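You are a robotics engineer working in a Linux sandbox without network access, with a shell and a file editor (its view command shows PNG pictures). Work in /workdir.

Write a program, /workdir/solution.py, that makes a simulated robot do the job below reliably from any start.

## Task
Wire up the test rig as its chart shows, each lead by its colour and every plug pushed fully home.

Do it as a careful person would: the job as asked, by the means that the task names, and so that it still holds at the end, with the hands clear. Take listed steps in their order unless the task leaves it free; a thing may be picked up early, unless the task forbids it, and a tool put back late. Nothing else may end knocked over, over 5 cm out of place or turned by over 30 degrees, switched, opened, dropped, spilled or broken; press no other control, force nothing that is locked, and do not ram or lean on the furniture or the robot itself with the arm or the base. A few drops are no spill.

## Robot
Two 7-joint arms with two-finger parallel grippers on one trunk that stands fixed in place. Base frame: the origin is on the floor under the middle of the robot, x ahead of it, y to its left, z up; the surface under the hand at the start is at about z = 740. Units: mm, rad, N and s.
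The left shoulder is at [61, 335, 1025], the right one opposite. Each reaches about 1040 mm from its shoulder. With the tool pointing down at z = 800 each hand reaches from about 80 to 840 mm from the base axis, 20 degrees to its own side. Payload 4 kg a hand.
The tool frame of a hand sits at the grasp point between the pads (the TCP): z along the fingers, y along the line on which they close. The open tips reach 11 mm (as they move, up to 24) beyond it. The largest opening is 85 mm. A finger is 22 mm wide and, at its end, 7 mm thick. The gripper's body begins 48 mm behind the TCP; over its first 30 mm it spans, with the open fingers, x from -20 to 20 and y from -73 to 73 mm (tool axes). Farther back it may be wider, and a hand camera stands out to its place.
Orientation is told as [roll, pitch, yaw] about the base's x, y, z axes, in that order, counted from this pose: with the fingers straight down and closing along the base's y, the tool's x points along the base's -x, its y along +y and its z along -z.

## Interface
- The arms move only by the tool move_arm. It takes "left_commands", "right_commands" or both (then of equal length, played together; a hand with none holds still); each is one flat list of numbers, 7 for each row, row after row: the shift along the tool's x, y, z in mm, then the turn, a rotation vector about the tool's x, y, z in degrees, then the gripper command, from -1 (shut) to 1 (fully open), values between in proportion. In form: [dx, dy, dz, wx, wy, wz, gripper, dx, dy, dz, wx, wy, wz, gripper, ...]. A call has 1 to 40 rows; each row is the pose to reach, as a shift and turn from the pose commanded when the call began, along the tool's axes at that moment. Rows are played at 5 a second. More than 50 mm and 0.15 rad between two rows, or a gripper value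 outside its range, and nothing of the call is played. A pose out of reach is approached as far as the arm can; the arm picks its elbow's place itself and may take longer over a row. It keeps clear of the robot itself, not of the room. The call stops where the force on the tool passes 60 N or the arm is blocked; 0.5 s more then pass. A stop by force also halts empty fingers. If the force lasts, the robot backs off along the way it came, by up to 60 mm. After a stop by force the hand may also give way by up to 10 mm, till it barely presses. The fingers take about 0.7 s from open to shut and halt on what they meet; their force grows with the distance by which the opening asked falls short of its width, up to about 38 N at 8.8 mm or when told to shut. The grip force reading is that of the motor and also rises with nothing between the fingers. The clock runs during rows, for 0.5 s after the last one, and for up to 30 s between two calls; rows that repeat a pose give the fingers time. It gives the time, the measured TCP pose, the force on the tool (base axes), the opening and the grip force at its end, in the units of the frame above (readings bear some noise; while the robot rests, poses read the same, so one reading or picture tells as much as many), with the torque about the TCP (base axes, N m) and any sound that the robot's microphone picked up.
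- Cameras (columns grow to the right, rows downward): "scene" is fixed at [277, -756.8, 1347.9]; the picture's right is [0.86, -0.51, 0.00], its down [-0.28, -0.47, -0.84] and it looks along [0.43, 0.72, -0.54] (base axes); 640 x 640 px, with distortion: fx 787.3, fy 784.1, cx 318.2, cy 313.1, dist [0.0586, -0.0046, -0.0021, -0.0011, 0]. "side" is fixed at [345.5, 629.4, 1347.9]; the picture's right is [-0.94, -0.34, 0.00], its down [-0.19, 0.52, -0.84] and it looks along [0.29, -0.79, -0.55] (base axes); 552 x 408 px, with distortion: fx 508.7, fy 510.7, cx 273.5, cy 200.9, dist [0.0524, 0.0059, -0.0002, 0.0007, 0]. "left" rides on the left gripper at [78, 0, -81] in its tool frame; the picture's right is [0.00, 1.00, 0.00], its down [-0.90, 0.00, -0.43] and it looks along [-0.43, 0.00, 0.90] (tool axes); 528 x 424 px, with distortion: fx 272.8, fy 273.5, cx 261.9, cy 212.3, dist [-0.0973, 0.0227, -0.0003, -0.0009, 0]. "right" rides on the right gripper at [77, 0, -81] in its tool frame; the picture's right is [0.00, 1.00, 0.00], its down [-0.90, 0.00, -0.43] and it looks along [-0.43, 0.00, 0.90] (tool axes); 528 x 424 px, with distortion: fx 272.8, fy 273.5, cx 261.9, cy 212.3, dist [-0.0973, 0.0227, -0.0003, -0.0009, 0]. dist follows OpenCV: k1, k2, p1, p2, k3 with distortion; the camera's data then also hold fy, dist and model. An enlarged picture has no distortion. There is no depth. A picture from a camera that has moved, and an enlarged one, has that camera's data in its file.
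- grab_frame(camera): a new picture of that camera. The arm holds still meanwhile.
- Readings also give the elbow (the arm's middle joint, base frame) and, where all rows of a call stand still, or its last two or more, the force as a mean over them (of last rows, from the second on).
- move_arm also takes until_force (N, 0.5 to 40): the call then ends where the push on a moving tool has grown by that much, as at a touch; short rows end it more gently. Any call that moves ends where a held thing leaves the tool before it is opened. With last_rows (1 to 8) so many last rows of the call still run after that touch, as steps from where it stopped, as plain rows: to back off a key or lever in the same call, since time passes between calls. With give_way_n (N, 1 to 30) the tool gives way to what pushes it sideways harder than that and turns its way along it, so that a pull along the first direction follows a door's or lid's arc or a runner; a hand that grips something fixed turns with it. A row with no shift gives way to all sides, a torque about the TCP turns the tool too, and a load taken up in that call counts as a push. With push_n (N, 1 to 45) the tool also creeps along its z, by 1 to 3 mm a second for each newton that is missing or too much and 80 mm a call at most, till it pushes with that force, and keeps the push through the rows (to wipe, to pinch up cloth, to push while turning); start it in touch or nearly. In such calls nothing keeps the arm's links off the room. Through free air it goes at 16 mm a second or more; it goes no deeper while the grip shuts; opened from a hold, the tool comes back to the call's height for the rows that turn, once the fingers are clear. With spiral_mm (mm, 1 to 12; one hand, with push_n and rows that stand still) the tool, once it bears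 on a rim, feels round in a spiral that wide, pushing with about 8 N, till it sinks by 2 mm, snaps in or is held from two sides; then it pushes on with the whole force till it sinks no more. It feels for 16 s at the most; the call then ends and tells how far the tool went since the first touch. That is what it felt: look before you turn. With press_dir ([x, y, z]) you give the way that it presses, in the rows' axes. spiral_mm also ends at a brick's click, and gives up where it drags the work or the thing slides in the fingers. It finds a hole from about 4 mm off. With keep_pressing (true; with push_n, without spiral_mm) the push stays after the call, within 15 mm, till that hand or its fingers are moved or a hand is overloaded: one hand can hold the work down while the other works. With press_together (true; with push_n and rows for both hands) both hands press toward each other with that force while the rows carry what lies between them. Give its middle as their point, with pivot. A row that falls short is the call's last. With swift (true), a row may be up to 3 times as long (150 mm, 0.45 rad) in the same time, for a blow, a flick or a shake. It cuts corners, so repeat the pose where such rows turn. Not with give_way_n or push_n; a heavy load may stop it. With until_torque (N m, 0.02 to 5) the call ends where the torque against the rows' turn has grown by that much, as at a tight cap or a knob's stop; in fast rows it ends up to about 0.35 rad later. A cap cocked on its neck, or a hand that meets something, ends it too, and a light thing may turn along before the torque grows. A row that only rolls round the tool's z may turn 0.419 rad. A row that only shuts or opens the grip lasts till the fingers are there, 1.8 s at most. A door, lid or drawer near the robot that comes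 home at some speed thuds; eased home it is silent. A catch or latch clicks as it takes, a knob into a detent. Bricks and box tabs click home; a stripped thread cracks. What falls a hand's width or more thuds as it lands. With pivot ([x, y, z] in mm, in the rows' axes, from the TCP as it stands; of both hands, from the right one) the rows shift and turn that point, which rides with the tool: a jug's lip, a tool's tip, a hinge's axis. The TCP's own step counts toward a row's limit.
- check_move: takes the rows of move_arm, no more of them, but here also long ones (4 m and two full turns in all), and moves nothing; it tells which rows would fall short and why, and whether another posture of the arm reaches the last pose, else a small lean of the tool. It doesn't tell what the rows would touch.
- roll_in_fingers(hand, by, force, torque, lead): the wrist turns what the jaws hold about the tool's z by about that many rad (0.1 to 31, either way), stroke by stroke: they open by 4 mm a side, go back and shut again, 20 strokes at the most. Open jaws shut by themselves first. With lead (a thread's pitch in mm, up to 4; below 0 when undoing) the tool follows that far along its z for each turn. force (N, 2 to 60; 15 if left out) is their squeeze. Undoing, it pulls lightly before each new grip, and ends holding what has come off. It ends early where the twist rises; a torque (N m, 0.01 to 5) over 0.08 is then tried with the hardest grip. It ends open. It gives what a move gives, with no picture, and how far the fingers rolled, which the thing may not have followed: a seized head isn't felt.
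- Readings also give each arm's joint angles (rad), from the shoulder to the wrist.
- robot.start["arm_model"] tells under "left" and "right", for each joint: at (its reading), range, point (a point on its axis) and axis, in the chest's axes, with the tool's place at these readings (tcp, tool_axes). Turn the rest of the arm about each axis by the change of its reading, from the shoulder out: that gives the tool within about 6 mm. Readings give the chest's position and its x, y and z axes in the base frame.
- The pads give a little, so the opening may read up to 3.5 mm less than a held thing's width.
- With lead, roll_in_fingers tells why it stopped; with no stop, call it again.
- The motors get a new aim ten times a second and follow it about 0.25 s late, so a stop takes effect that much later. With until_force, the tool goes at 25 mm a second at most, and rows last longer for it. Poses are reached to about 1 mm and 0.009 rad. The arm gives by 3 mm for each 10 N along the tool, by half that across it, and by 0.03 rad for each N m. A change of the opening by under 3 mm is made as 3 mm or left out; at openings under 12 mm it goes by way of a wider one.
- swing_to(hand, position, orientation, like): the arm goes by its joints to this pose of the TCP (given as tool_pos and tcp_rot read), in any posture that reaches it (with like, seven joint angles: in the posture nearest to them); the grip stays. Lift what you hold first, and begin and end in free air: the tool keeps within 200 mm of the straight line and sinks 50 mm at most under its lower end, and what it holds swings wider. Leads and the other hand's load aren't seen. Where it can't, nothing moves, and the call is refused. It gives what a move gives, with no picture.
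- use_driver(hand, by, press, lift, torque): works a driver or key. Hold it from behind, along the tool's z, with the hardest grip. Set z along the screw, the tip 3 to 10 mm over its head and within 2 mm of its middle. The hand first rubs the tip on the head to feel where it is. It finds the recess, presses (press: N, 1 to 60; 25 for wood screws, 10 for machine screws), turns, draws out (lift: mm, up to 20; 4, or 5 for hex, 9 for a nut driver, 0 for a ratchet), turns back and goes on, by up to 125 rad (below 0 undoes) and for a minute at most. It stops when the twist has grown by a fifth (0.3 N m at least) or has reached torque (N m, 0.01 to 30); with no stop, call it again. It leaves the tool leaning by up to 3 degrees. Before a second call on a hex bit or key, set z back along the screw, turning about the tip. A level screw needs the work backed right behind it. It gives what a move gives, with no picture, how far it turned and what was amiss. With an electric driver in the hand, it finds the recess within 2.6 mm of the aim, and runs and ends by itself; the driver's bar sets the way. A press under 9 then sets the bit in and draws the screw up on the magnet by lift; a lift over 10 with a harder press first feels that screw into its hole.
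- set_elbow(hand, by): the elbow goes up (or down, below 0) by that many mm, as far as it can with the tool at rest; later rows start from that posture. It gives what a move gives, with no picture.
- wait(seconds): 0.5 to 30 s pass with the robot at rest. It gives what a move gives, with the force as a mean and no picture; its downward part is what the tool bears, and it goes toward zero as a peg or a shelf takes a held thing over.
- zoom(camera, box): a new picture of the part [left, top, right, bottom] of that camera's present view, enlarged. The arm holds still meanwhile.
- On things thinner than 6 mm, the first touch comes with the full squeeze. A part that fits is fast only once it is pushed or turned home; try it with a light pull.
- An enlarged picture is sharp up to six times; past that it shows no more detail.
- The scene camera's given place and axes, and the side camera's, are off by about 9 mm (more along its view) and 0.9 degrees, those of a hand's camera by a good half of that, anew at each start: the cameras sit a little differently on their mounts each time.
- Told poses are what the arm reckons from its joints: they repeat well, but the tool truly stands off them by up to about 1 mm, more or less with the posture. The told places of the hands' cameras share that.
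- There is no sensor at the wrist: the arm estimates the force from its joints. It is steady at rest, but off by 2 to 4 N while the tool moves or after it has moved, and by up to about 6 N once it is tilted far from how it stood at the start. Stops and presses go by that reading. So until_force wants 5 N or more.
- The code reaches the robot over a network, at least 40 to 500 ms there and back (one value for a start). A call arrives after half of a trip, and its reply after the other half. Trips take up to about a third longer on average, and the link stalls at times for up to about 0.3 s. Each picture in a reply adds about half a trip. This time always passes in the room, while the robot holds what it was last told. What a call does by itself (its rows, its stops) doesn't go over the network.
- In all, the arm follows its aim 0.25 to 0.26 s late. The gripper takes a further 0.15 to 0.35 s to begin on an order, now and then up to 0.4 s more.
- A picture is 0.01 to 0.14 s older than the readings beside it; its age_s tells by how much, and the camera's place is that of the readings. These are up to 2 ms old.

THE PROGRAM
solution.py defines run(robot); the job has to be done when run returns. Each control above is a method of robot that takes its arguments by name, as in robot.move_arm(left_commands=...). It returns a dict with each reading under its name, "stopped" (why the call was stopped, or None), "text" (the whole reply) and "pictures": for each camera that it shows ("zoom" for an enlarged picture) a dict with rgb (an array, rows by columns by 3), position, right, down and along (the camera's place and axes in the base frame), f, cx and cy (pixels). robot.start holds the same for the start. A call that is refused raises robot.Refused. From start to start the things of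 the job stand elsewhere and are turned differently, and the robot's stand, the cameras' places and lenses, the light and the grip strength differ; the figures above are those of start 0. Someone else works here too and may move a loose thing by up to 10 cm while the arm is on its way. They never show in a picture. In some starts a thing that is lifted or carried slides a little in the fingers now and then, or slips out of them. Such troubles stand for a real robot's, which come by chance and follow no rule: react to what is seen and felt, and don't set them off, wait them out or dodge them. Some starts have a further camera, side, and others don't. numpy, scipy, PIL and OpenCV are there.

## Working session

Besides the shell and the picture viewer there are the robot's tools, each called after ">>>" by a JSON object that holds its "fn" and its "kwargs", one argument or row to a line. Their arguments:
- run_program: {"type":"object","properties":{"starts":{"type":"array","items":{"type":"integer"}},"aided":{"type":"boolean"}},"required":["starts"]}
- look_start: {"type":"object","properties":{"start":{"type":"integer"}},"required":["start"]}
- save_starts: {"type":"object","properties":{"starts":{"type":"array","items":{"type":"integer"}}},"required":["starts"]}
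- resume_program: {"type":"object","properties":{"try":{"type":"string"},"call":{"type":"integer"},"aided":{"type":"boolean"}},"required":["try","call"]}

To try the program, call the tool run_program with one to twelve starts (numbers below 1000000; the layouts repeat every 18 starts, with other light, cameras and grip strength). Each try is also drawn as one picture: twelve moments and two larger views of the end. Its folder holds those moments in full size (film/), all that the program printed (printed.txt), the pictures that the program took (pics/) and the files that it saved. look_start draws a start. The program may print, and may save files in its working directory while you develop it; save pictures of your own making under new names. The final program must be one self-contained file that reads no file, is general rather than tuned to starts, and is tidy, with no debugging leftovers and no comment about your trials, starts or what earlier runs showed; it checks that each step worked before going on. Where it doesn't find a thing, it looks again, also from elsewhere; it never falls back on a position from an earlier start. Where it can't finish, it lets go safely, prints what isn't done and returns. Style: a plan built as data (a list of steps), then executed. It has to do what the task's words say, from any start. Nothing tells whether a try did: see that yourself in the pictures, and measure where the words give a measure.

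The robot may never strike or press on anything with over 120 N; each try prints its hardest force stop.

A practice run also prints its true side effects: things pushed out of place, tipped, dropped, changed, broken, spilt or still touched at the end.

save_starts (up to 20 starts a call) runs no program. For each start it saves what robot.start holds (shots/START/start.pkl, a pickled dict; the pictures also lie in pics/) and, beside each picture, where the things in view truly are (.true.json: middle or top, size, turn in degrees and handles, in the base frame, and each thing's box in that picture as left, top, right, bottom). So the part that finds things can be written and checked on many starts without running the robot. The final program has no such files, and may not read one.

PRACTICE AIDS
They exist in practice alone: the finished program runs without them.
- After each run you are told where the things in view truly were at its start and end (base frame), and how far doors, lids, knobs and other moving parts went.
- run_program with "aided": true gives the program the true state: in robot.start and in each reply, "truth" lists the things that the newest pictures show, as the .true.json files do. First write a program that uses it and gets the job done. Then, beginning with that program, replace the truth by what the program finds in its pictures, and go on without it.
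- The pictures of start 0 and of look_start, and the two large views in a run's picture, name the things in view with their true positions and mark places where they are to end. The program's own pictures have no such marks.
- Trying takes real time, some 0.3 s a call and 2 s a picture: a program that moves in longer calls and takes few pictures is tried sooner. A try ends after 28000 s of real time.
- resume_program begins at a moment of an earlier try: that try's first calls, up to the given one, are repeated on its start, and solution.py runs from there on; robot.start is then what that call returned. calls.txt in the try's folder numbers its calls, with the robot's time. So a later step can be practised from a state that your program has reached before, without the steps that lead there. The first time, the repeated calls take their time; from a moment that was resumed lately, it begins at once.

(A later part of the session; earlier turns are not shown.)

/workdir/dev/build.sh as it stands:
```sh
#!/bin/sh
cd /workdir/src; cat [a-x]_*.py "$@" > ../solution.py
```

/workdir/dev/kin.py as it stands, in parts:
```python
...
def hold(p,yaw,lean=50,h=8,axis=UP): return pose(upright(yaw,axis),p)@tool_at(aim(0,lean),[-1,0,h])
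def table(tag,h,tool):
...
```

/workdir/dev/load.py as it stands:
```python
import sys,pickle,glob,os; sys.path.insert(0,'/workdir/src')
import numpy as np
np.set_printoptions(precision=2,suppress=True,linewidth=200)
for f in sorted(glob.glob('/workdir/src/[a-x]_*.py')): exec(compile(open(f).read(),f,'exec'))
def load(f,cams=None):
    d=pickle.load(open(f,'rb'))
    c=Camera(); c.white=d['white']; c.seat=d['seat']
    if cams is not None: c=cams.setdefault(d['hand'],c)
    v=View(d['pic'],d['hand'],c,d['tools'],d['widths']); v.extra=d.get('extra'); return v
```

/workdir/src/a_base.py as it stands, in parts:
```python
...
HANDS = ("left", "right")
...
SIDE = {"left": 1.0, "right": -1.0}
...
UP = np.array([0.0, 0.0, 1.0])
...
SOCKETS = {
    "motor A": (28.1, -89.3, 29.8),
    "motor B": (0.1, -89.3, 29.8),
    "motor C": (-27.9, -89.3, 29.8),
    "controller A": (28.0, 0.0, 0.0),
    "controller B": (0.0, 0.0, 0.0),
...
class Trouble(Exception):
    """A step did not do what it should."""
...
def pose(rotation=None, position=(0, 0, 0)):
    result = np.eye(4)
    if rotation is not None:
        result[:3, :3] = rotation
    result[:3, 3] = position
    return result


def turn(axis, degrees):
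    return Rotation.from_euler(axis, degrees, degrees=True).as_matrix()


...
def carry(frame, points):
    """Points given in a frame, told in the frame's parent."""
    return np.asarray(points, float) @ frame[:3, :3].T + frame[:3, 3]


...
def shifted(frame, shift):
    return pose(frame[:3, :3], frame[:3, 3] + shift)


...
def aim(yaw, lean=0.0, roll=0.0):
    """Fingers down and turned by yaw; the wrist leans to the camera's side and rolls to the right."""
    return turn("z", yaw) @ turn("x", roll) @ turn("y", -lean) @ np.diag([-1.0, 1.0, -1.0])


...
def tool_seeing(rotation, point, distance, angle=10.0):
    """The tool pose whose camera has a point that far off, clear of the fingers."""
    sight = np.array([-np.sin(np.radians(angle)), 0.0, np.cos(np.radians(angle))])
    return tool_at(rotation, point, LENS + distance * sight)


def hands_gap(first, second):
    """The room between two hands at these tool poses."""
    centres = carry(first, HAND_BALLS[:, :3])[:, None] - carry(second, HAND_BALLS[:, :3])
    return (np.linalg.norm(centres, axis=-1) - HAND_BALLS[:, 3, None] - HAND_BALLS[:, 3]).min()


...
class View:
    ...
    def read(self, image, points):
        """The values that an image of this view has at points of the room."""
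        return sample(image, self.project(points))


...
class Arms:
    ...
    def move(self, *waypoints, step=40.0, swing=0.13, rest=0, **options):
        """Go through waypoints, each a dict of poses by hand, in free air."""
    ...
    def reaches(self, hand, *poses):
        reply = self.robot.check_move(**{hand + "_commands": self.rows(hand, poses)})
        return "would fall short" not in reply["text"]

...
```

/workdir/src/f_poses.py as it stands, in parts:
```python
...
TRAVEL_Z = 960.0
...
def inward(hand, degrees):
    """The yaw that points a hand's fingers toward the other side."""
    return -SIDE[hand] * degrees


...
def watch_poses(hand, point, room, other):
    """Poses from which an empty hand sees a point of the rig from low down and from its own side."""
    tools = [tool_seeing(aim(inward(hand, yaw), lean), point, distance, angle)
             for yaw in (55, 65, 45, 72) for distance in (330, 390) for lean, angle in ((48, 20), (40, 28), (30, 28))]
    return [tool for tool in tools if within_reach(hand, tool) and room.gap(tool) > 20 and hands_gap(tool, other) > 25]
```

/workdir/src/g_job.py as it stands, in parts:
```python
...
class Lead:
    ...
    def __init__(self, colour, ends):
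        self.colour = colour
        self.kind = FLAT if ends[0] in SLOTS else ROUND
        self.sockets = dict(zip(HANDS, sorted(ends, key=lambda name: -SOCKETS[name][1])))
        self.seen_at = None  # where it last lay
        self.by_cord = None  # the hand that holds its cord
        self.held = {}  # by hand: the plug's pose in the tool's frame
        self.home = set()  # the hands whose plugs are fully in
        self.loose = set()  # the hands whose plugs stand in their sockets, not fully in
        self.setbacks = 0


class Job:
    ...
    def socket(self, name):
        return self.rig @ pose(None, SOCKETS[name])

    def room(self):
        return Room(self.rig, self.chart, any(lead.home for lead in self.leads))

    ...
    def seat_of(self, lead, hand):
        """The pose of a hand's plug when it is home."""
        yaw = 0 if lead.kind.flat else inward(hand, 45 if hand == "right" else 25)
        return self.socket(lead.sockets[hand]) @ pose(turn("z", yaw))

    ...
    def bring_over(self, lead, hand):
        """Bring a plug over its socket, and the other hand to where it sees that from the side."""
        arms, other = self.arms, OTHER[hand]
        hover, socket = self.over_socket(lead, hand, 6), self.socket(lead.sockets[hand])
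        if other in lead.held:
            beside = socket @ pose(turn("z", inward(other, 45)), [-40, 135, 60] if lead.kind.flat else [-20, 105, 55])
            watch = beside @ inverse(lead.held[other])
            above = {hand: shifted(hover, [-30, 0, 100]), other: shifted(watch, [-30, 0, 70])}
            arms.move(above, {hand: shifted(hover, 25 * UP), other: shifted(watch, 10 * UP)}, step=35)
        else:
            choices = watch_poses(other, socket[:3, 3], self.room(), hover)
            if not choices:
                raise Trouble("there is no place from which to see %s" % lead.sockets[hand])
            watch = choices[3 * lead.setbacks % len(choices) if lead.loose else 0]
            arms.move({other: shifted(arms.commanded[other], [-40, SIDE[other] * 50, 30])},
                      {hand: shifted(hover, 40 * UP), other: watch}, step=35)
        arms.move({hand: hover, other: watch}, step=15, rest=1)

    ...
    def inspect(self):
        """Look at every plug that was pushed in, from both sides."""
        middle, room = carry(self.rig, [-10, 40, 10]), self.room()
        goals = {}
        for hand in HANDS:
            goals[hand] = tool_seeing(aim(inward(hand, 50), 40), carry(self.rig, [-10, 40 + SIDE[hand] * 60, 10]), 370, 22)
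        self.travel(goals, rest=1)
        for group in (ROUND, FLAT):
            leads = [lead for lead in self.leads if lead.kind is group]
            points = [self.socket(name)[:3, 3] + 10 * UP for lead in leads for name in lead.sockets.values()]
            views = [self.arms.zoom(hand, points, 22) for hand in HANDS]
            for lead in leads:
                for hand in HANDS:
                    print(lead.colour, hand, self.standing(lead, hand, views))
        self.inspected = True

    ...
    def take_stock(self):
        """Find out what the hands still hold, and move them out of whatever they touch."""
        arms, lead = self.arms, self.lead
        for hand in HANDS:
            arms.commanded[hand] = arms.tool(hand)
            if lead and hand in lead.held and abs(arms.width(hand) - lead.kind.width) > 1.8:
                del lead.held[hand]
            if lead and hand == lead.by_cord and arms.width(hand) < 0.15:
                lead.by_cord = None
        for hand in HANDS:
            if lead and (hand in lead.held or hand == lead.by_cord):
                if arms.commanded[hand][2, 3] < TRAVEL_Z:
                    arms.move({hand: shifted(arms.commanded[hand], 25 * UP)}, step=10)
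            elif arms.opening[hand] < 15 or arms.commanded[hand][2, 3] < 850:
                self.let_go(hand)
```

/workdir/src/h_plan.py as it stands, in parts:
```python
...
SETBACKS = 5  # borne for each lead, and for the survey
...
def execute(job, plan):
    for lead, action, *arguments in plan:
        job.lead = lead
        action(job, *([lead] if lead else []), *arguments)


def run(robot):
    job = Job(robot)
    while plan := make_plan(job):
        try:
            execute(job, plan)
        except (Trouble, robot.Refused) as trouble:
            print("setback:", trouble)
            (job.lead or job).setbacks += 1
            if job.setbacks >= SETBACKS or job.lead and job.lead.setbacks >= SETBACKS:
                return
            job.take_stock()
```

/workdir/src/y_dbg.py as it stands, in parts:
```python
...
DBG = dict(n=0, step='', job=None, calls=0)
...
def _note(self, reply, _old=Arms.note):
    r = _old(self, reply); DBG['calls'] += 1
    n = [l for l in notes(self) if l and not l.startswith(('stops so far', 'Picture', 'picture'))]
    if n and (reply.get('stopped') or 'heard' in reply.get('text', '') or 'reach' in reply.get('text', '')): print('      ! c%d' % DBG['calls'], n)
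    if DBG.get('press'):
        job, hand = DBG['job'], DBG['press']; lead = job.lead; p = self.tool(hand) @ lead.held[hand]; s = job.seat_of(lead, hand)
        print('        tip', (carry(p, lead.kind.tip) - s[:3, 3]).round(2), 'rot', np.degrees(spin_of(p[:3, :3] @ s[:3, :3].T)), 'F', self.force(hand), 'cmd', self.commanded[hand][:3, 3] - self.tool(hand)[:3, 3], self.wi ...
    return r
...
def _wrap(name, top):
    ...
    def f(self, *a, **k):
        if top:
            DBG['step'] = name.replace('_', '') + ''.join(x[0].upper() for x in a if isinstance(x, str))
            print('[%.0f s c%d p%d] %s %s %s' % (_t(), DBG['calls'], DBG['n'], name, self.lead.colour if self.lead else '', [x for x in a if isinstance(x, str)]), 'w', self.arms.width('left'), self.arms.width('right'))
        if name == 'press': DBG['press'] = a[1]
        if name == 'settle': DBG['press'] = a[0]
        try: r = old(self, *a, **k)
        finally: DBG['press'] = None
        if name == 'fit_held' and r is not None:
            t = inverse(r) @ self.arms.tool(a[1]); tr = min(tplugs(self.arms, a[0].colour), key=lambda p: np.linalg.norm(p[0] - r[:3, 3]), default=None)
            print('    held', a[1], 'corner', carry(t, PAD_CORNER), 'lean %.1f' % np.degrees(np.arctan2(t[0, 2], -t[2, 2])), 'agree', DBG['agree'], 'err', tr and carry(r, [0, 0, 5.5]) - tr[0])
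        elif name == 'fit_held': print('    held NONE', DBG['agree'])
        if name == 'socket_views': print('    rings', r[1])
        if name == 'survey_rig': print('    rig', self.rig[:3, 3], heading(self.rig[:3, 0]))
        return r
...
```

View /workdir/runs/012_start0/film.png

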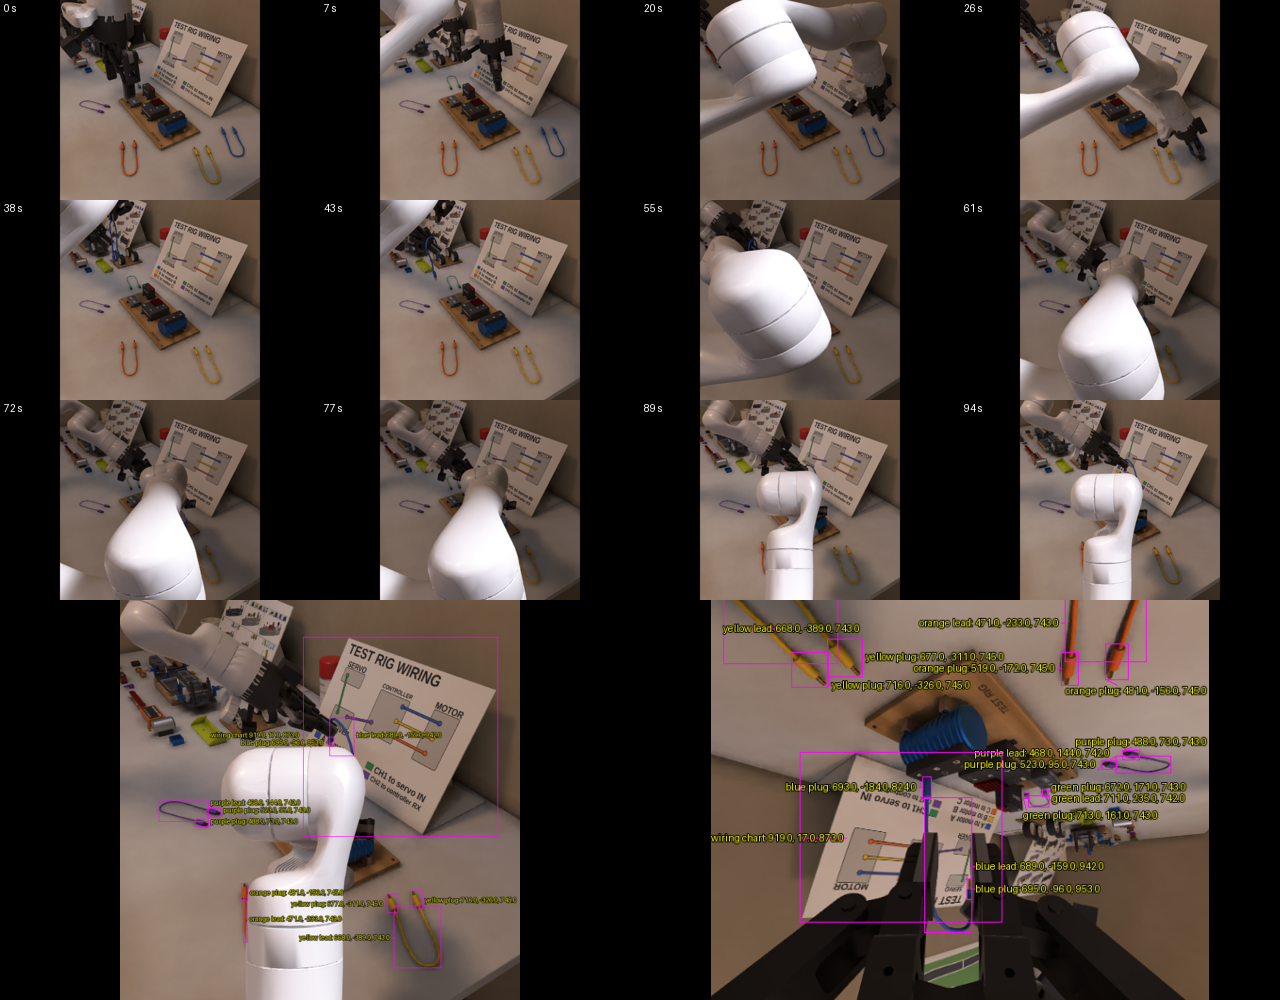

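```bash
cd /workdir/dev && cat > t_k2.py <<'E'
from kin import *
print('gaps round')
for ry_,ly in ((45,45),(35,45),(30,40),(30,35),(25,40),(35,35)):
    for off in ([-20,105,55],[-20,120,55],[-10,130,50]):
        print(ry_,ly,off,round(hands_gap(hold([0,0,0],ry_),hold(off,-ly))),end=' | ')
    print()
print('gaps flat')
for ry_,ly in ((0,45),(0,35),(0,30)):
    for off in ([-40,135,60],[-40,150,55],[-30,160,50]):
        print(ry_,ly,off,round(hands_gap(hold([0,0,0],ry_),hold(off,-ly))),end=' | ')
    print()
for rx,ry in ((615,-145),(715,5),(615,5),(715,-145)):
    rig=pose(None,[rx,ry,789]); S=lambda n:carry(rig,SOCKETS[n]); print(rx,ry)
    table('R motor A 30','right',hold(S('motor A'),30))
    table('L wait mA -38','left',hold(S('motor A')+[-20,120,55],-38))
    table('L wait CH1 -35','left',hold(S('receiver CH1')+[-40,150,55],-35))
    for n in ('controller A','controller C','receiver CH2','servo IN'):
        for yaw,lean,ang in ((38,40,28),): table('watch %s %d'%(n[-4:],yaw),'right',tool_seeing(aim(yaw,lean),S(n),330,ang))
E
time python3 t_k2.py
```

```text
gaps round
45 45 [-20, 105, 55] 76 | 45 45 [-20, 120, 55] 91 | 45 45 [-10, 130, 50] 101 | 
35 45 [-20, 105, 55] 69 | 35 45 [-20, 120, 55] 84 | 35 45 [-10, 130, 50] 94 | 
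30 40 [-20, 105, 55] 64 | 30 40 [-20, 120, 55] 78 | 30 40 [-10, 130, 50] 89 | 
30 35 [-20, 105, 55] 60 | 30 35 [-20, 120, 55] 75 | 30 35 [-10, 130, 50] 84 | 
25 40 [-20, 105, 55] 57 | 25 40 [-20, 120, 55] 71 | 25 40 [-10, 130, 50] 82 | 
35 35 [-20, 105, 55] 67 | 35 35 [-20, 120, 55] 82 | 35 35 [-10, 130, 50] 91 | 
gaps flat
0 45 [-40, 135, 60] 50 | 0 45 [-40, 150, 55] 64 | 0 45 [-30, 160, 50] 76 | 
0 35 [-40, 135, 60] 49 | 0 35 [-40, 150, 55] 63 | 0 35 [-30, 160, 50] 72 | 
0 30 [-40, 135, 60] 48 | 0 30 [-40, 150, 55] 61 | 0 30 [-30, 160, 50] 68 | 
615 -145
R motor A 30               0:-2.91(j7) q6= 0.6 | 20:-0.29(j7) q6=-0.4 | 40: 0.15(j5) q6= 0.4 | 60: 0.43(j4) q6= 0.6 | 80: 0.43(j4) q6= 0.8 | 100: 0.43(j4) q6= 1.1 | 120: 0.30(j2) q6= 1.4
L wait mA -38              0:-0.03(j7) q6=-0.2 | 20: 0.78(j4) q6= 0.3 | 40: 0.79(j4) q6= 0.6 | 60: 0.79(j4) q6= 0.9 | 80: 0.80(j4) q6= 1.1 | 100: 0.63(j2) q6= 1.4 | 120: 0.42(j2) q6= 1.6
L wait CH1 -35             0:-3.12(j7) q6= 0.8 | 20:-0.29(j5) q6= 0.6 | 40: 0.14(j4) q6= 0.7 | 60: 0.14(j4) q6= 0.8 | 80: 0.14(j4) q6= 1.0 | 100: 0.14(j4) q6= 1.3 | 120: 0.14(j4) q6= 1.6
watch er A 38              0:-2.49(j7) q6= 0.5 | 20: 0.20(j4) q6=-0.2 | 40: 0.21(j4) q6= 0.2 | 60: 0.21(j4) q6= 0.5 | 80: 0.21(j4) q6= 0.9 | 100: 0.21(j4) q6= 1.2 | 120: 0.21(j4) q6= 1.6
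watch er C 38              0:-2.64(j7) q6= 0.6 | 20: 0.05(j4) q6=-0.2 | 40: 0.05(j4) q6= 0.2 | 60: 0.05(j4) q6= 0.5 | 80: 0.05(j4) q6= 0.9 | 100: 0.05(j4) q6= 1.2 | 120: 0.05(j4) q6= 1.5
watch  CH2 38              0:-0.01(j4) q6=-0.5 | 20:-0.68(j7) q6=-0.4 | 40: 0.01(j4) q6= 0.6 | 60: 0.02(j4) q6= 0.9 | 80: 0.02(j4) q6= 1.2 | 100: 0.01(j4) q6= 1.5 | 120: 0.01(j4) q6= 1.9
watch o IN 38              0:-2.49(j7) q6= 0.2 | 20: 0.30(j4) q6= 0.2 | 40: 0.31(j4) q6= 0.5 | 60: 0.31(j4) q6= 0.8 | 80: 0.31(j4) q6= 1.2 | 100: 0.30(j4) q6= 1.5 | 120: 0.22(j6) q6= 1.8
715 5
R motor A 30               0: 0.41(j7) q6=-0.3 | 20:-0.61(j7) q6=-0.2 | 40: 0.69(j5) q6= 0.4 | 60: 0.82(j4) q6= 0.6 | 80: 0.76(j2) q6= 0.9 | 100: 0.54(j2) q6= 1.1 | 120: 0.33(j2) q6= 1.3
L wait mA -38              0: 0.84(j4) q6=-0.3 | 20:-0.32(j7) q6=-0.1 | 40: 0.86(j4) q6= 0.3 | 60: 0.87(j4) q6= 0.6 | 80: 0.80(j7) q6= 0.8 | 100: 0.63(j2) q6= 1.1 | 120: 0.43(j2) q6= 1.3
L wait CH1 -35             0:-2.70(j7) q6= 0.7 | 20: 0.25(j7) q6=-0.4 | 40:-0.68(j7) q6=-0.1 | 60: 0.52(j4) q6= 0.3 | 80: 0.47(j7) q6= 0.6 | 100: 0.34(j7) q6= 0.9 | 120: 0.22(j7) q6= 1.2
watch er A 38              0:-2.12(j7) q6= 0.3 | 20: 0.52(j4) q6= 0.1 | 40: 0.53(j4) q6= 0.4 | 60: 0.54(j4) q6= 0.7 | 80: 0.54(j4) q6= 1.0 | 100: 0.53(j4) q6= 1.3 | 120: 0.39(j6) q6= 1.7
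watch er C 38              0: 0.34(j4) q6=-0.3 | 20:-1.04(j7) q6=-0.1 | 40: 0.36(j4) q6= 0.4 | 60: 0.37(j4) q6= 0.8 | 80: 0.37(j4) q6= 1.1 | 100: 0.36(j4) q6= 1.4 | 120: 0.30(j6) q6= 1.7
watch  CH2 38              0: 0.22(j7) q6=-0.2 | 20: 0.49(j4) q6= 0.3 | 40: 0.49(j4) q6= 0.6 | 60: 0.50(j4) q6= 0.9 | 80: 0.50(j4) q6= 1.2 | 100: 0.50(j4) q6= 1.5 | 120: 0.21(j6) q6= 1.8
watch o IN 38              0:-0.66(j7) q6= 0.1 | 20: 0.81(j4) q6= 0.3 | 40: 0.82(j4) q6= 0.6 | 60: 0.82(j4) q6= 0.9 | 80: 0.82(j4) q6= 1.2 | 100: 0.60(j6) q6= 1.4 | 120: 0.34(j6) q6= 1.7
615 5
R motor A 30               0: 0.09(j7) q6=-0.5 | 20: 0.07(j5) q6= 0.5 | 40: 0.47(j5) q6= 0.6 | 60: 0.49(j4) q6= 0.8 | 80: 0.49(j4) q6= 1.1 | 100: 0.49(j4) q6= 1.3 | 120: 0.30(j2) q6= 1.5
L wait mA -38              0: 0.35(j7) q6=-0.4 | 20:-0.62(j7) q6=-0.3 | 40: 0.53(j4) q6= 0.5 | 60: 0.54(j4) q6= 0.7 | 80: 0.54(j4) q6= 1.0 | 100: 0.54(j4) q6= 1.3 | 120: 0.41(j2) q6= 1.5
L wait CH1 -35             0:-3.00(j7) q6= 0.8 | 20:-0.13(j7) q6=-0.5 | 40:-0.39(j5) q6= 0.3 | 60: 0.22(j4) q6= 0.4 | 80: 0.22(j4) q6= 0.7 | 100: 0.22(j4) q6= 1.0 | 120: 0.21(j4) q6= 1.3
watch er A 38              0: 0.21(j4) q6=-0.3 | 20:-0.93(j7) q6=-0.2 | 40: 0.24(j4) q6= 0.5 | 60: 0.24(j4) q6= 0.8 | 80: 0.24(j4) q6= 1.2 | 100: 0.24(j4) q6= 1.5 | 120: 0.23(j6) q6= 1.8
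watch er C 38              0: 0.06(j4) q6=-0.3 | 20:-0.85(j7) q6=-0.3 | 40: 0.08(j4) q6= 0.6 | 60: 0.09(j4) q6= 0.9 | 80: 0.08(j4) q6= 1.2 | 100: 0.08(j4) q6= 1.6 | 120: 0.08(j4) q6= 1.9
watch  CH2 38              0:-0.22(j7) q6=-0.3 | 20: 0.25(j4) q6= 0.5 | 40: 0.25(j4) q6= 0.8 | 60: 0.26(j4) q6= 1.1 | 80: 0.26(j4) q6= 1.4 | 100: 0.25(j4) q6= 1.8 | 120:-0.03(j6) q6= 2.1
watch o IN 38              0:-0.85(j7) q6=-0.0 | 20: 0.55(j4) q6= 0.4 | 40: 0.55(j4) q6= 0.7 | 60: 0.56(j4) q6= 1.0 | 80: 0.56(j4) q6= 1.3 | 100: 0.42(j6) q6= 1.6 | 120: 0.13(j6) q6= 1.9
715 -145
R motor A 30               0:-2.55(j7) q6= 0.5 | 20: 0.13(j7) q6=-0.2 | 40: 0.47(j5) q6= 0.2 | 60: 0.77(j4) q6= 0.4 | 80: 0.69(j7) q6= 0.7 | 100: 0.51(j7) q6= 1.0 | 120: 0.32(j2) q6= 1.2
L wait mA -38              0: 1.08(j4) q6=-0.1 | 20: 1.10(j4) q6= 0.2 | 40: 1.11(j4) q6= 0.4 | 60: 1.02(j2) q6= 0.7 | 80: 0.83(j2) q6= 0.9 | 100: 0.64(j2) q6= 1.1 | 120: 0.46(j2) q6= 1.3
L wait CH1 -35             0:-2.87(j7) q6= 0.6 | 20:-0.33(j7) q6=-0.4 | 40: 0.26(j5) q6= 0.4 | 60: 0.46(j4) q6= 0.6 | 80: 0.46(j4) q6= 0.9 | 100: 0.46(j4) q6= 1.1 | 120: 0.32(j2) q6= 1.4
watch er A 38              0:-2.17(j7) q6= 0.5 | 20:-1.83(j7) q6= 0.2 | 40: 0.11(j7) q6= 0.2 | 60: 0.41(j7) q6= 0.5 | 80: 0.45(j7) q6= 0.9 | 100: 0.43(j7) q6= 1.2 | 120: 0.38(j7) q6= 1.5
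watch er C 38              0:-2.36(j7) q6= 0.5 | 20: 0.33(j4) q6=-0.2 | 40: 0.34(j4) q6= 0.2 | 60: 0.34(j4) q6= 0.5 | 80: 0.34(j4) q6= 0.9 | 100: 0.34(j4) q6= 1.2 | 120: 0.34(j4) q6= 1.5
watch  CH2 38              0: 0.28(j4) q6=-0.4 | 20:-0.71(j7) q6=-0.2 | 40: 0.30(j4) q6= 0.4 | 60: 0.31(j4) q6= 0.7 | 80: 0.31(j4) q6= 1.1 | 100: 0.31(j4) q6= 1.4 | 120: 0.30(j4) q6= 1.7
watch o IN 38              0:-1.86(j7) q6= 0.3 | 20: 0.59(j4) q6= 0.1 | 40: 0.60(j4) q6= 0.4 | 60: 0.60(j4) q6= 0.7 | 80: 0.60(j4) q6= 1.0 | 100: 0.60(j4) q6= 1.4 | 120: 0.39(j6) q6= 1.7
real	0m12.886s
user	0m12.770s
sys	0m0.130s
```

```bash
cd /workdir/src && python3 - <<'E'
import re
def sub(f, a, b, n=1):
    s=open(f).read(); assert s.count(a)>=1, (f,a); open(f,'w').write(s.replace(a,b) if n==0 else s.replace(a,b,n))
sub('f_poses.py','''             for yaw in (55, 65, 45, 72) for distance in (330, 390) for lean, angle in ((48, 20), (40, 28), (30, 28))]''',
'''             for distance in (330, 290, 390) for lean, angle in ((40, 28), (30, 28)) for yaw in (38, 48, 28)]''')
sub('g_job.py','''inward(hand, 45 if hand == "right" else 25)''','''inward(hand, 30 if hand == "right" else 25)''')
sub('g_job.py','''            beside = socket @ pose(turn("z", inward(other, 45)), [-40, 135, 60] if lead.kind.flat else [-20, 105, 55])''',
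'''            beside = socket @ pose(turn("z", inward(other, 33)), [-40, 135, 60] if lead.kind.flat else [-20, 105, 55])''')
sub('g_job.py','''            choices = watch_poses(other, socket[:3, 3], self.room(), hover)
            if not choices:
                raise Trouble("there is no place from which to see %s" % lead.sockets[hand])
            watch = choices[3 * lead.setbacks % len(choices) if lead.loose else 0]
            arms.move({other: shifted(arms.commanded[other], [-40, SIDE[other] * 50, 30])},
                      {hand: shifted(hover, 40 * UP), other: watch}, step=35)
''','''            choices = watch_poses(other, socket[:3, 3], self.room(), hover)
            away = shifted(arms.commanded[other], [-30, SIDE[other] * 40, 30])
            watch = next((tool for tool in choices[lead.repeats:] + choices if arms.reaches(other, away, tool)), None)
            if watch is None:
                raise Trouble("there is no place from which to see %s" % lead.sockets[hand])
            arms.move({other: away}, {hand: shifted(hover, 40 * UP), other: watch}, step=35)
''')
sub('g_job.py','''        self.loose = set()  # the hands whose plugs stand in their sockets, not fully in
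        self.setbacks = 0
''','''        self.setbacks = 0
        self.repeats = 0  # setbacks since the last step that worked
''')
sub('g_job.py','''                if arms.commanded[hand][2, 3] < TRAVEL_Z:
                    arms.move({hand: shifted(arms.commanded[hand], 25 * UP)}, step=10)''','''                if arms.commanded[hand][2, 3] < self.rig[2, 3] + 75:
                    arms.move({hand: shifted(arms.commanded[hand], 25 * UP)}, step=10)''')
sub('g_job.py','aim(inward(hand, 50), 40), carry(self.rig, [-10, 40 + SIDE[hand] * 60, 10]), 370, 22)','aim(inward(hand, 35), 32), carry(self.rig, [-10, 40 + SIDE[hand] * 60, 10]), 340, 22)')
sub('h_plan.py','''        action(job, *([lead] if lead else []), *arguments)
''','''        action(job, *([lead] if lead else []), *arguments)
        (lead or job).repeats = 0
''')
sub('h_plan.py','''            (job.lead or job).setbacks += 1
            if job.setbacks >= SETBACKS or job.lead and job.lead.setbacks >= SETBACKS:
                return
''','''            (job.lead or job).setbacks += 1
            (job.lead or job).repeats += 1
            if job.setbacks >= SETBACKS or job.lead and job.lead.setbacks >= SETBACKS:
                return
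''')
sub('g_job.py','''        self.setbacks = 0
        self.inspected''','''        self.setbacks = self.repeats = 0
        self.inspected''')
sub('y_dbg.py','''    r = _old(self, reply); DBG['calls'] += 1
''','''    r = _old(self, reply); DBG['calls'] += 1
    for h in HANDS:
        q = np.array(self.readings[h + '_joint angles']); R = np.array(self.robot.start['arm_model'][h]['range']); m = np.minimum(q - R[:, 0], R[:, 1] - q)
        DBG.setdefault('m' + h, []).append((round(m.min(), 2), int(m.argmin()) + 1)); DBG.setdefault('e' + h, []).append(round(self.readings[h + '_elbow'][2]))
''')
sub('y_dbg.py','''        if name == 'fit_held' and r''','''        if top: print('    margins', [(min(DBG.pop('m' + h, [9])), min(DBG.pop('e' + h, [9]))) for h in HANDS])
        if name == 'fit_held' and r''')
sub('y_dbg.py','''        if name == 'press': DBG['press'] = a[1]
''','''        if name == 'press': DBG['press'] = a[1]
''')
E
cd /workdir && dev/build.sh y_dbg.py && python3 -c "import solution"
```

```text
(no output)
```

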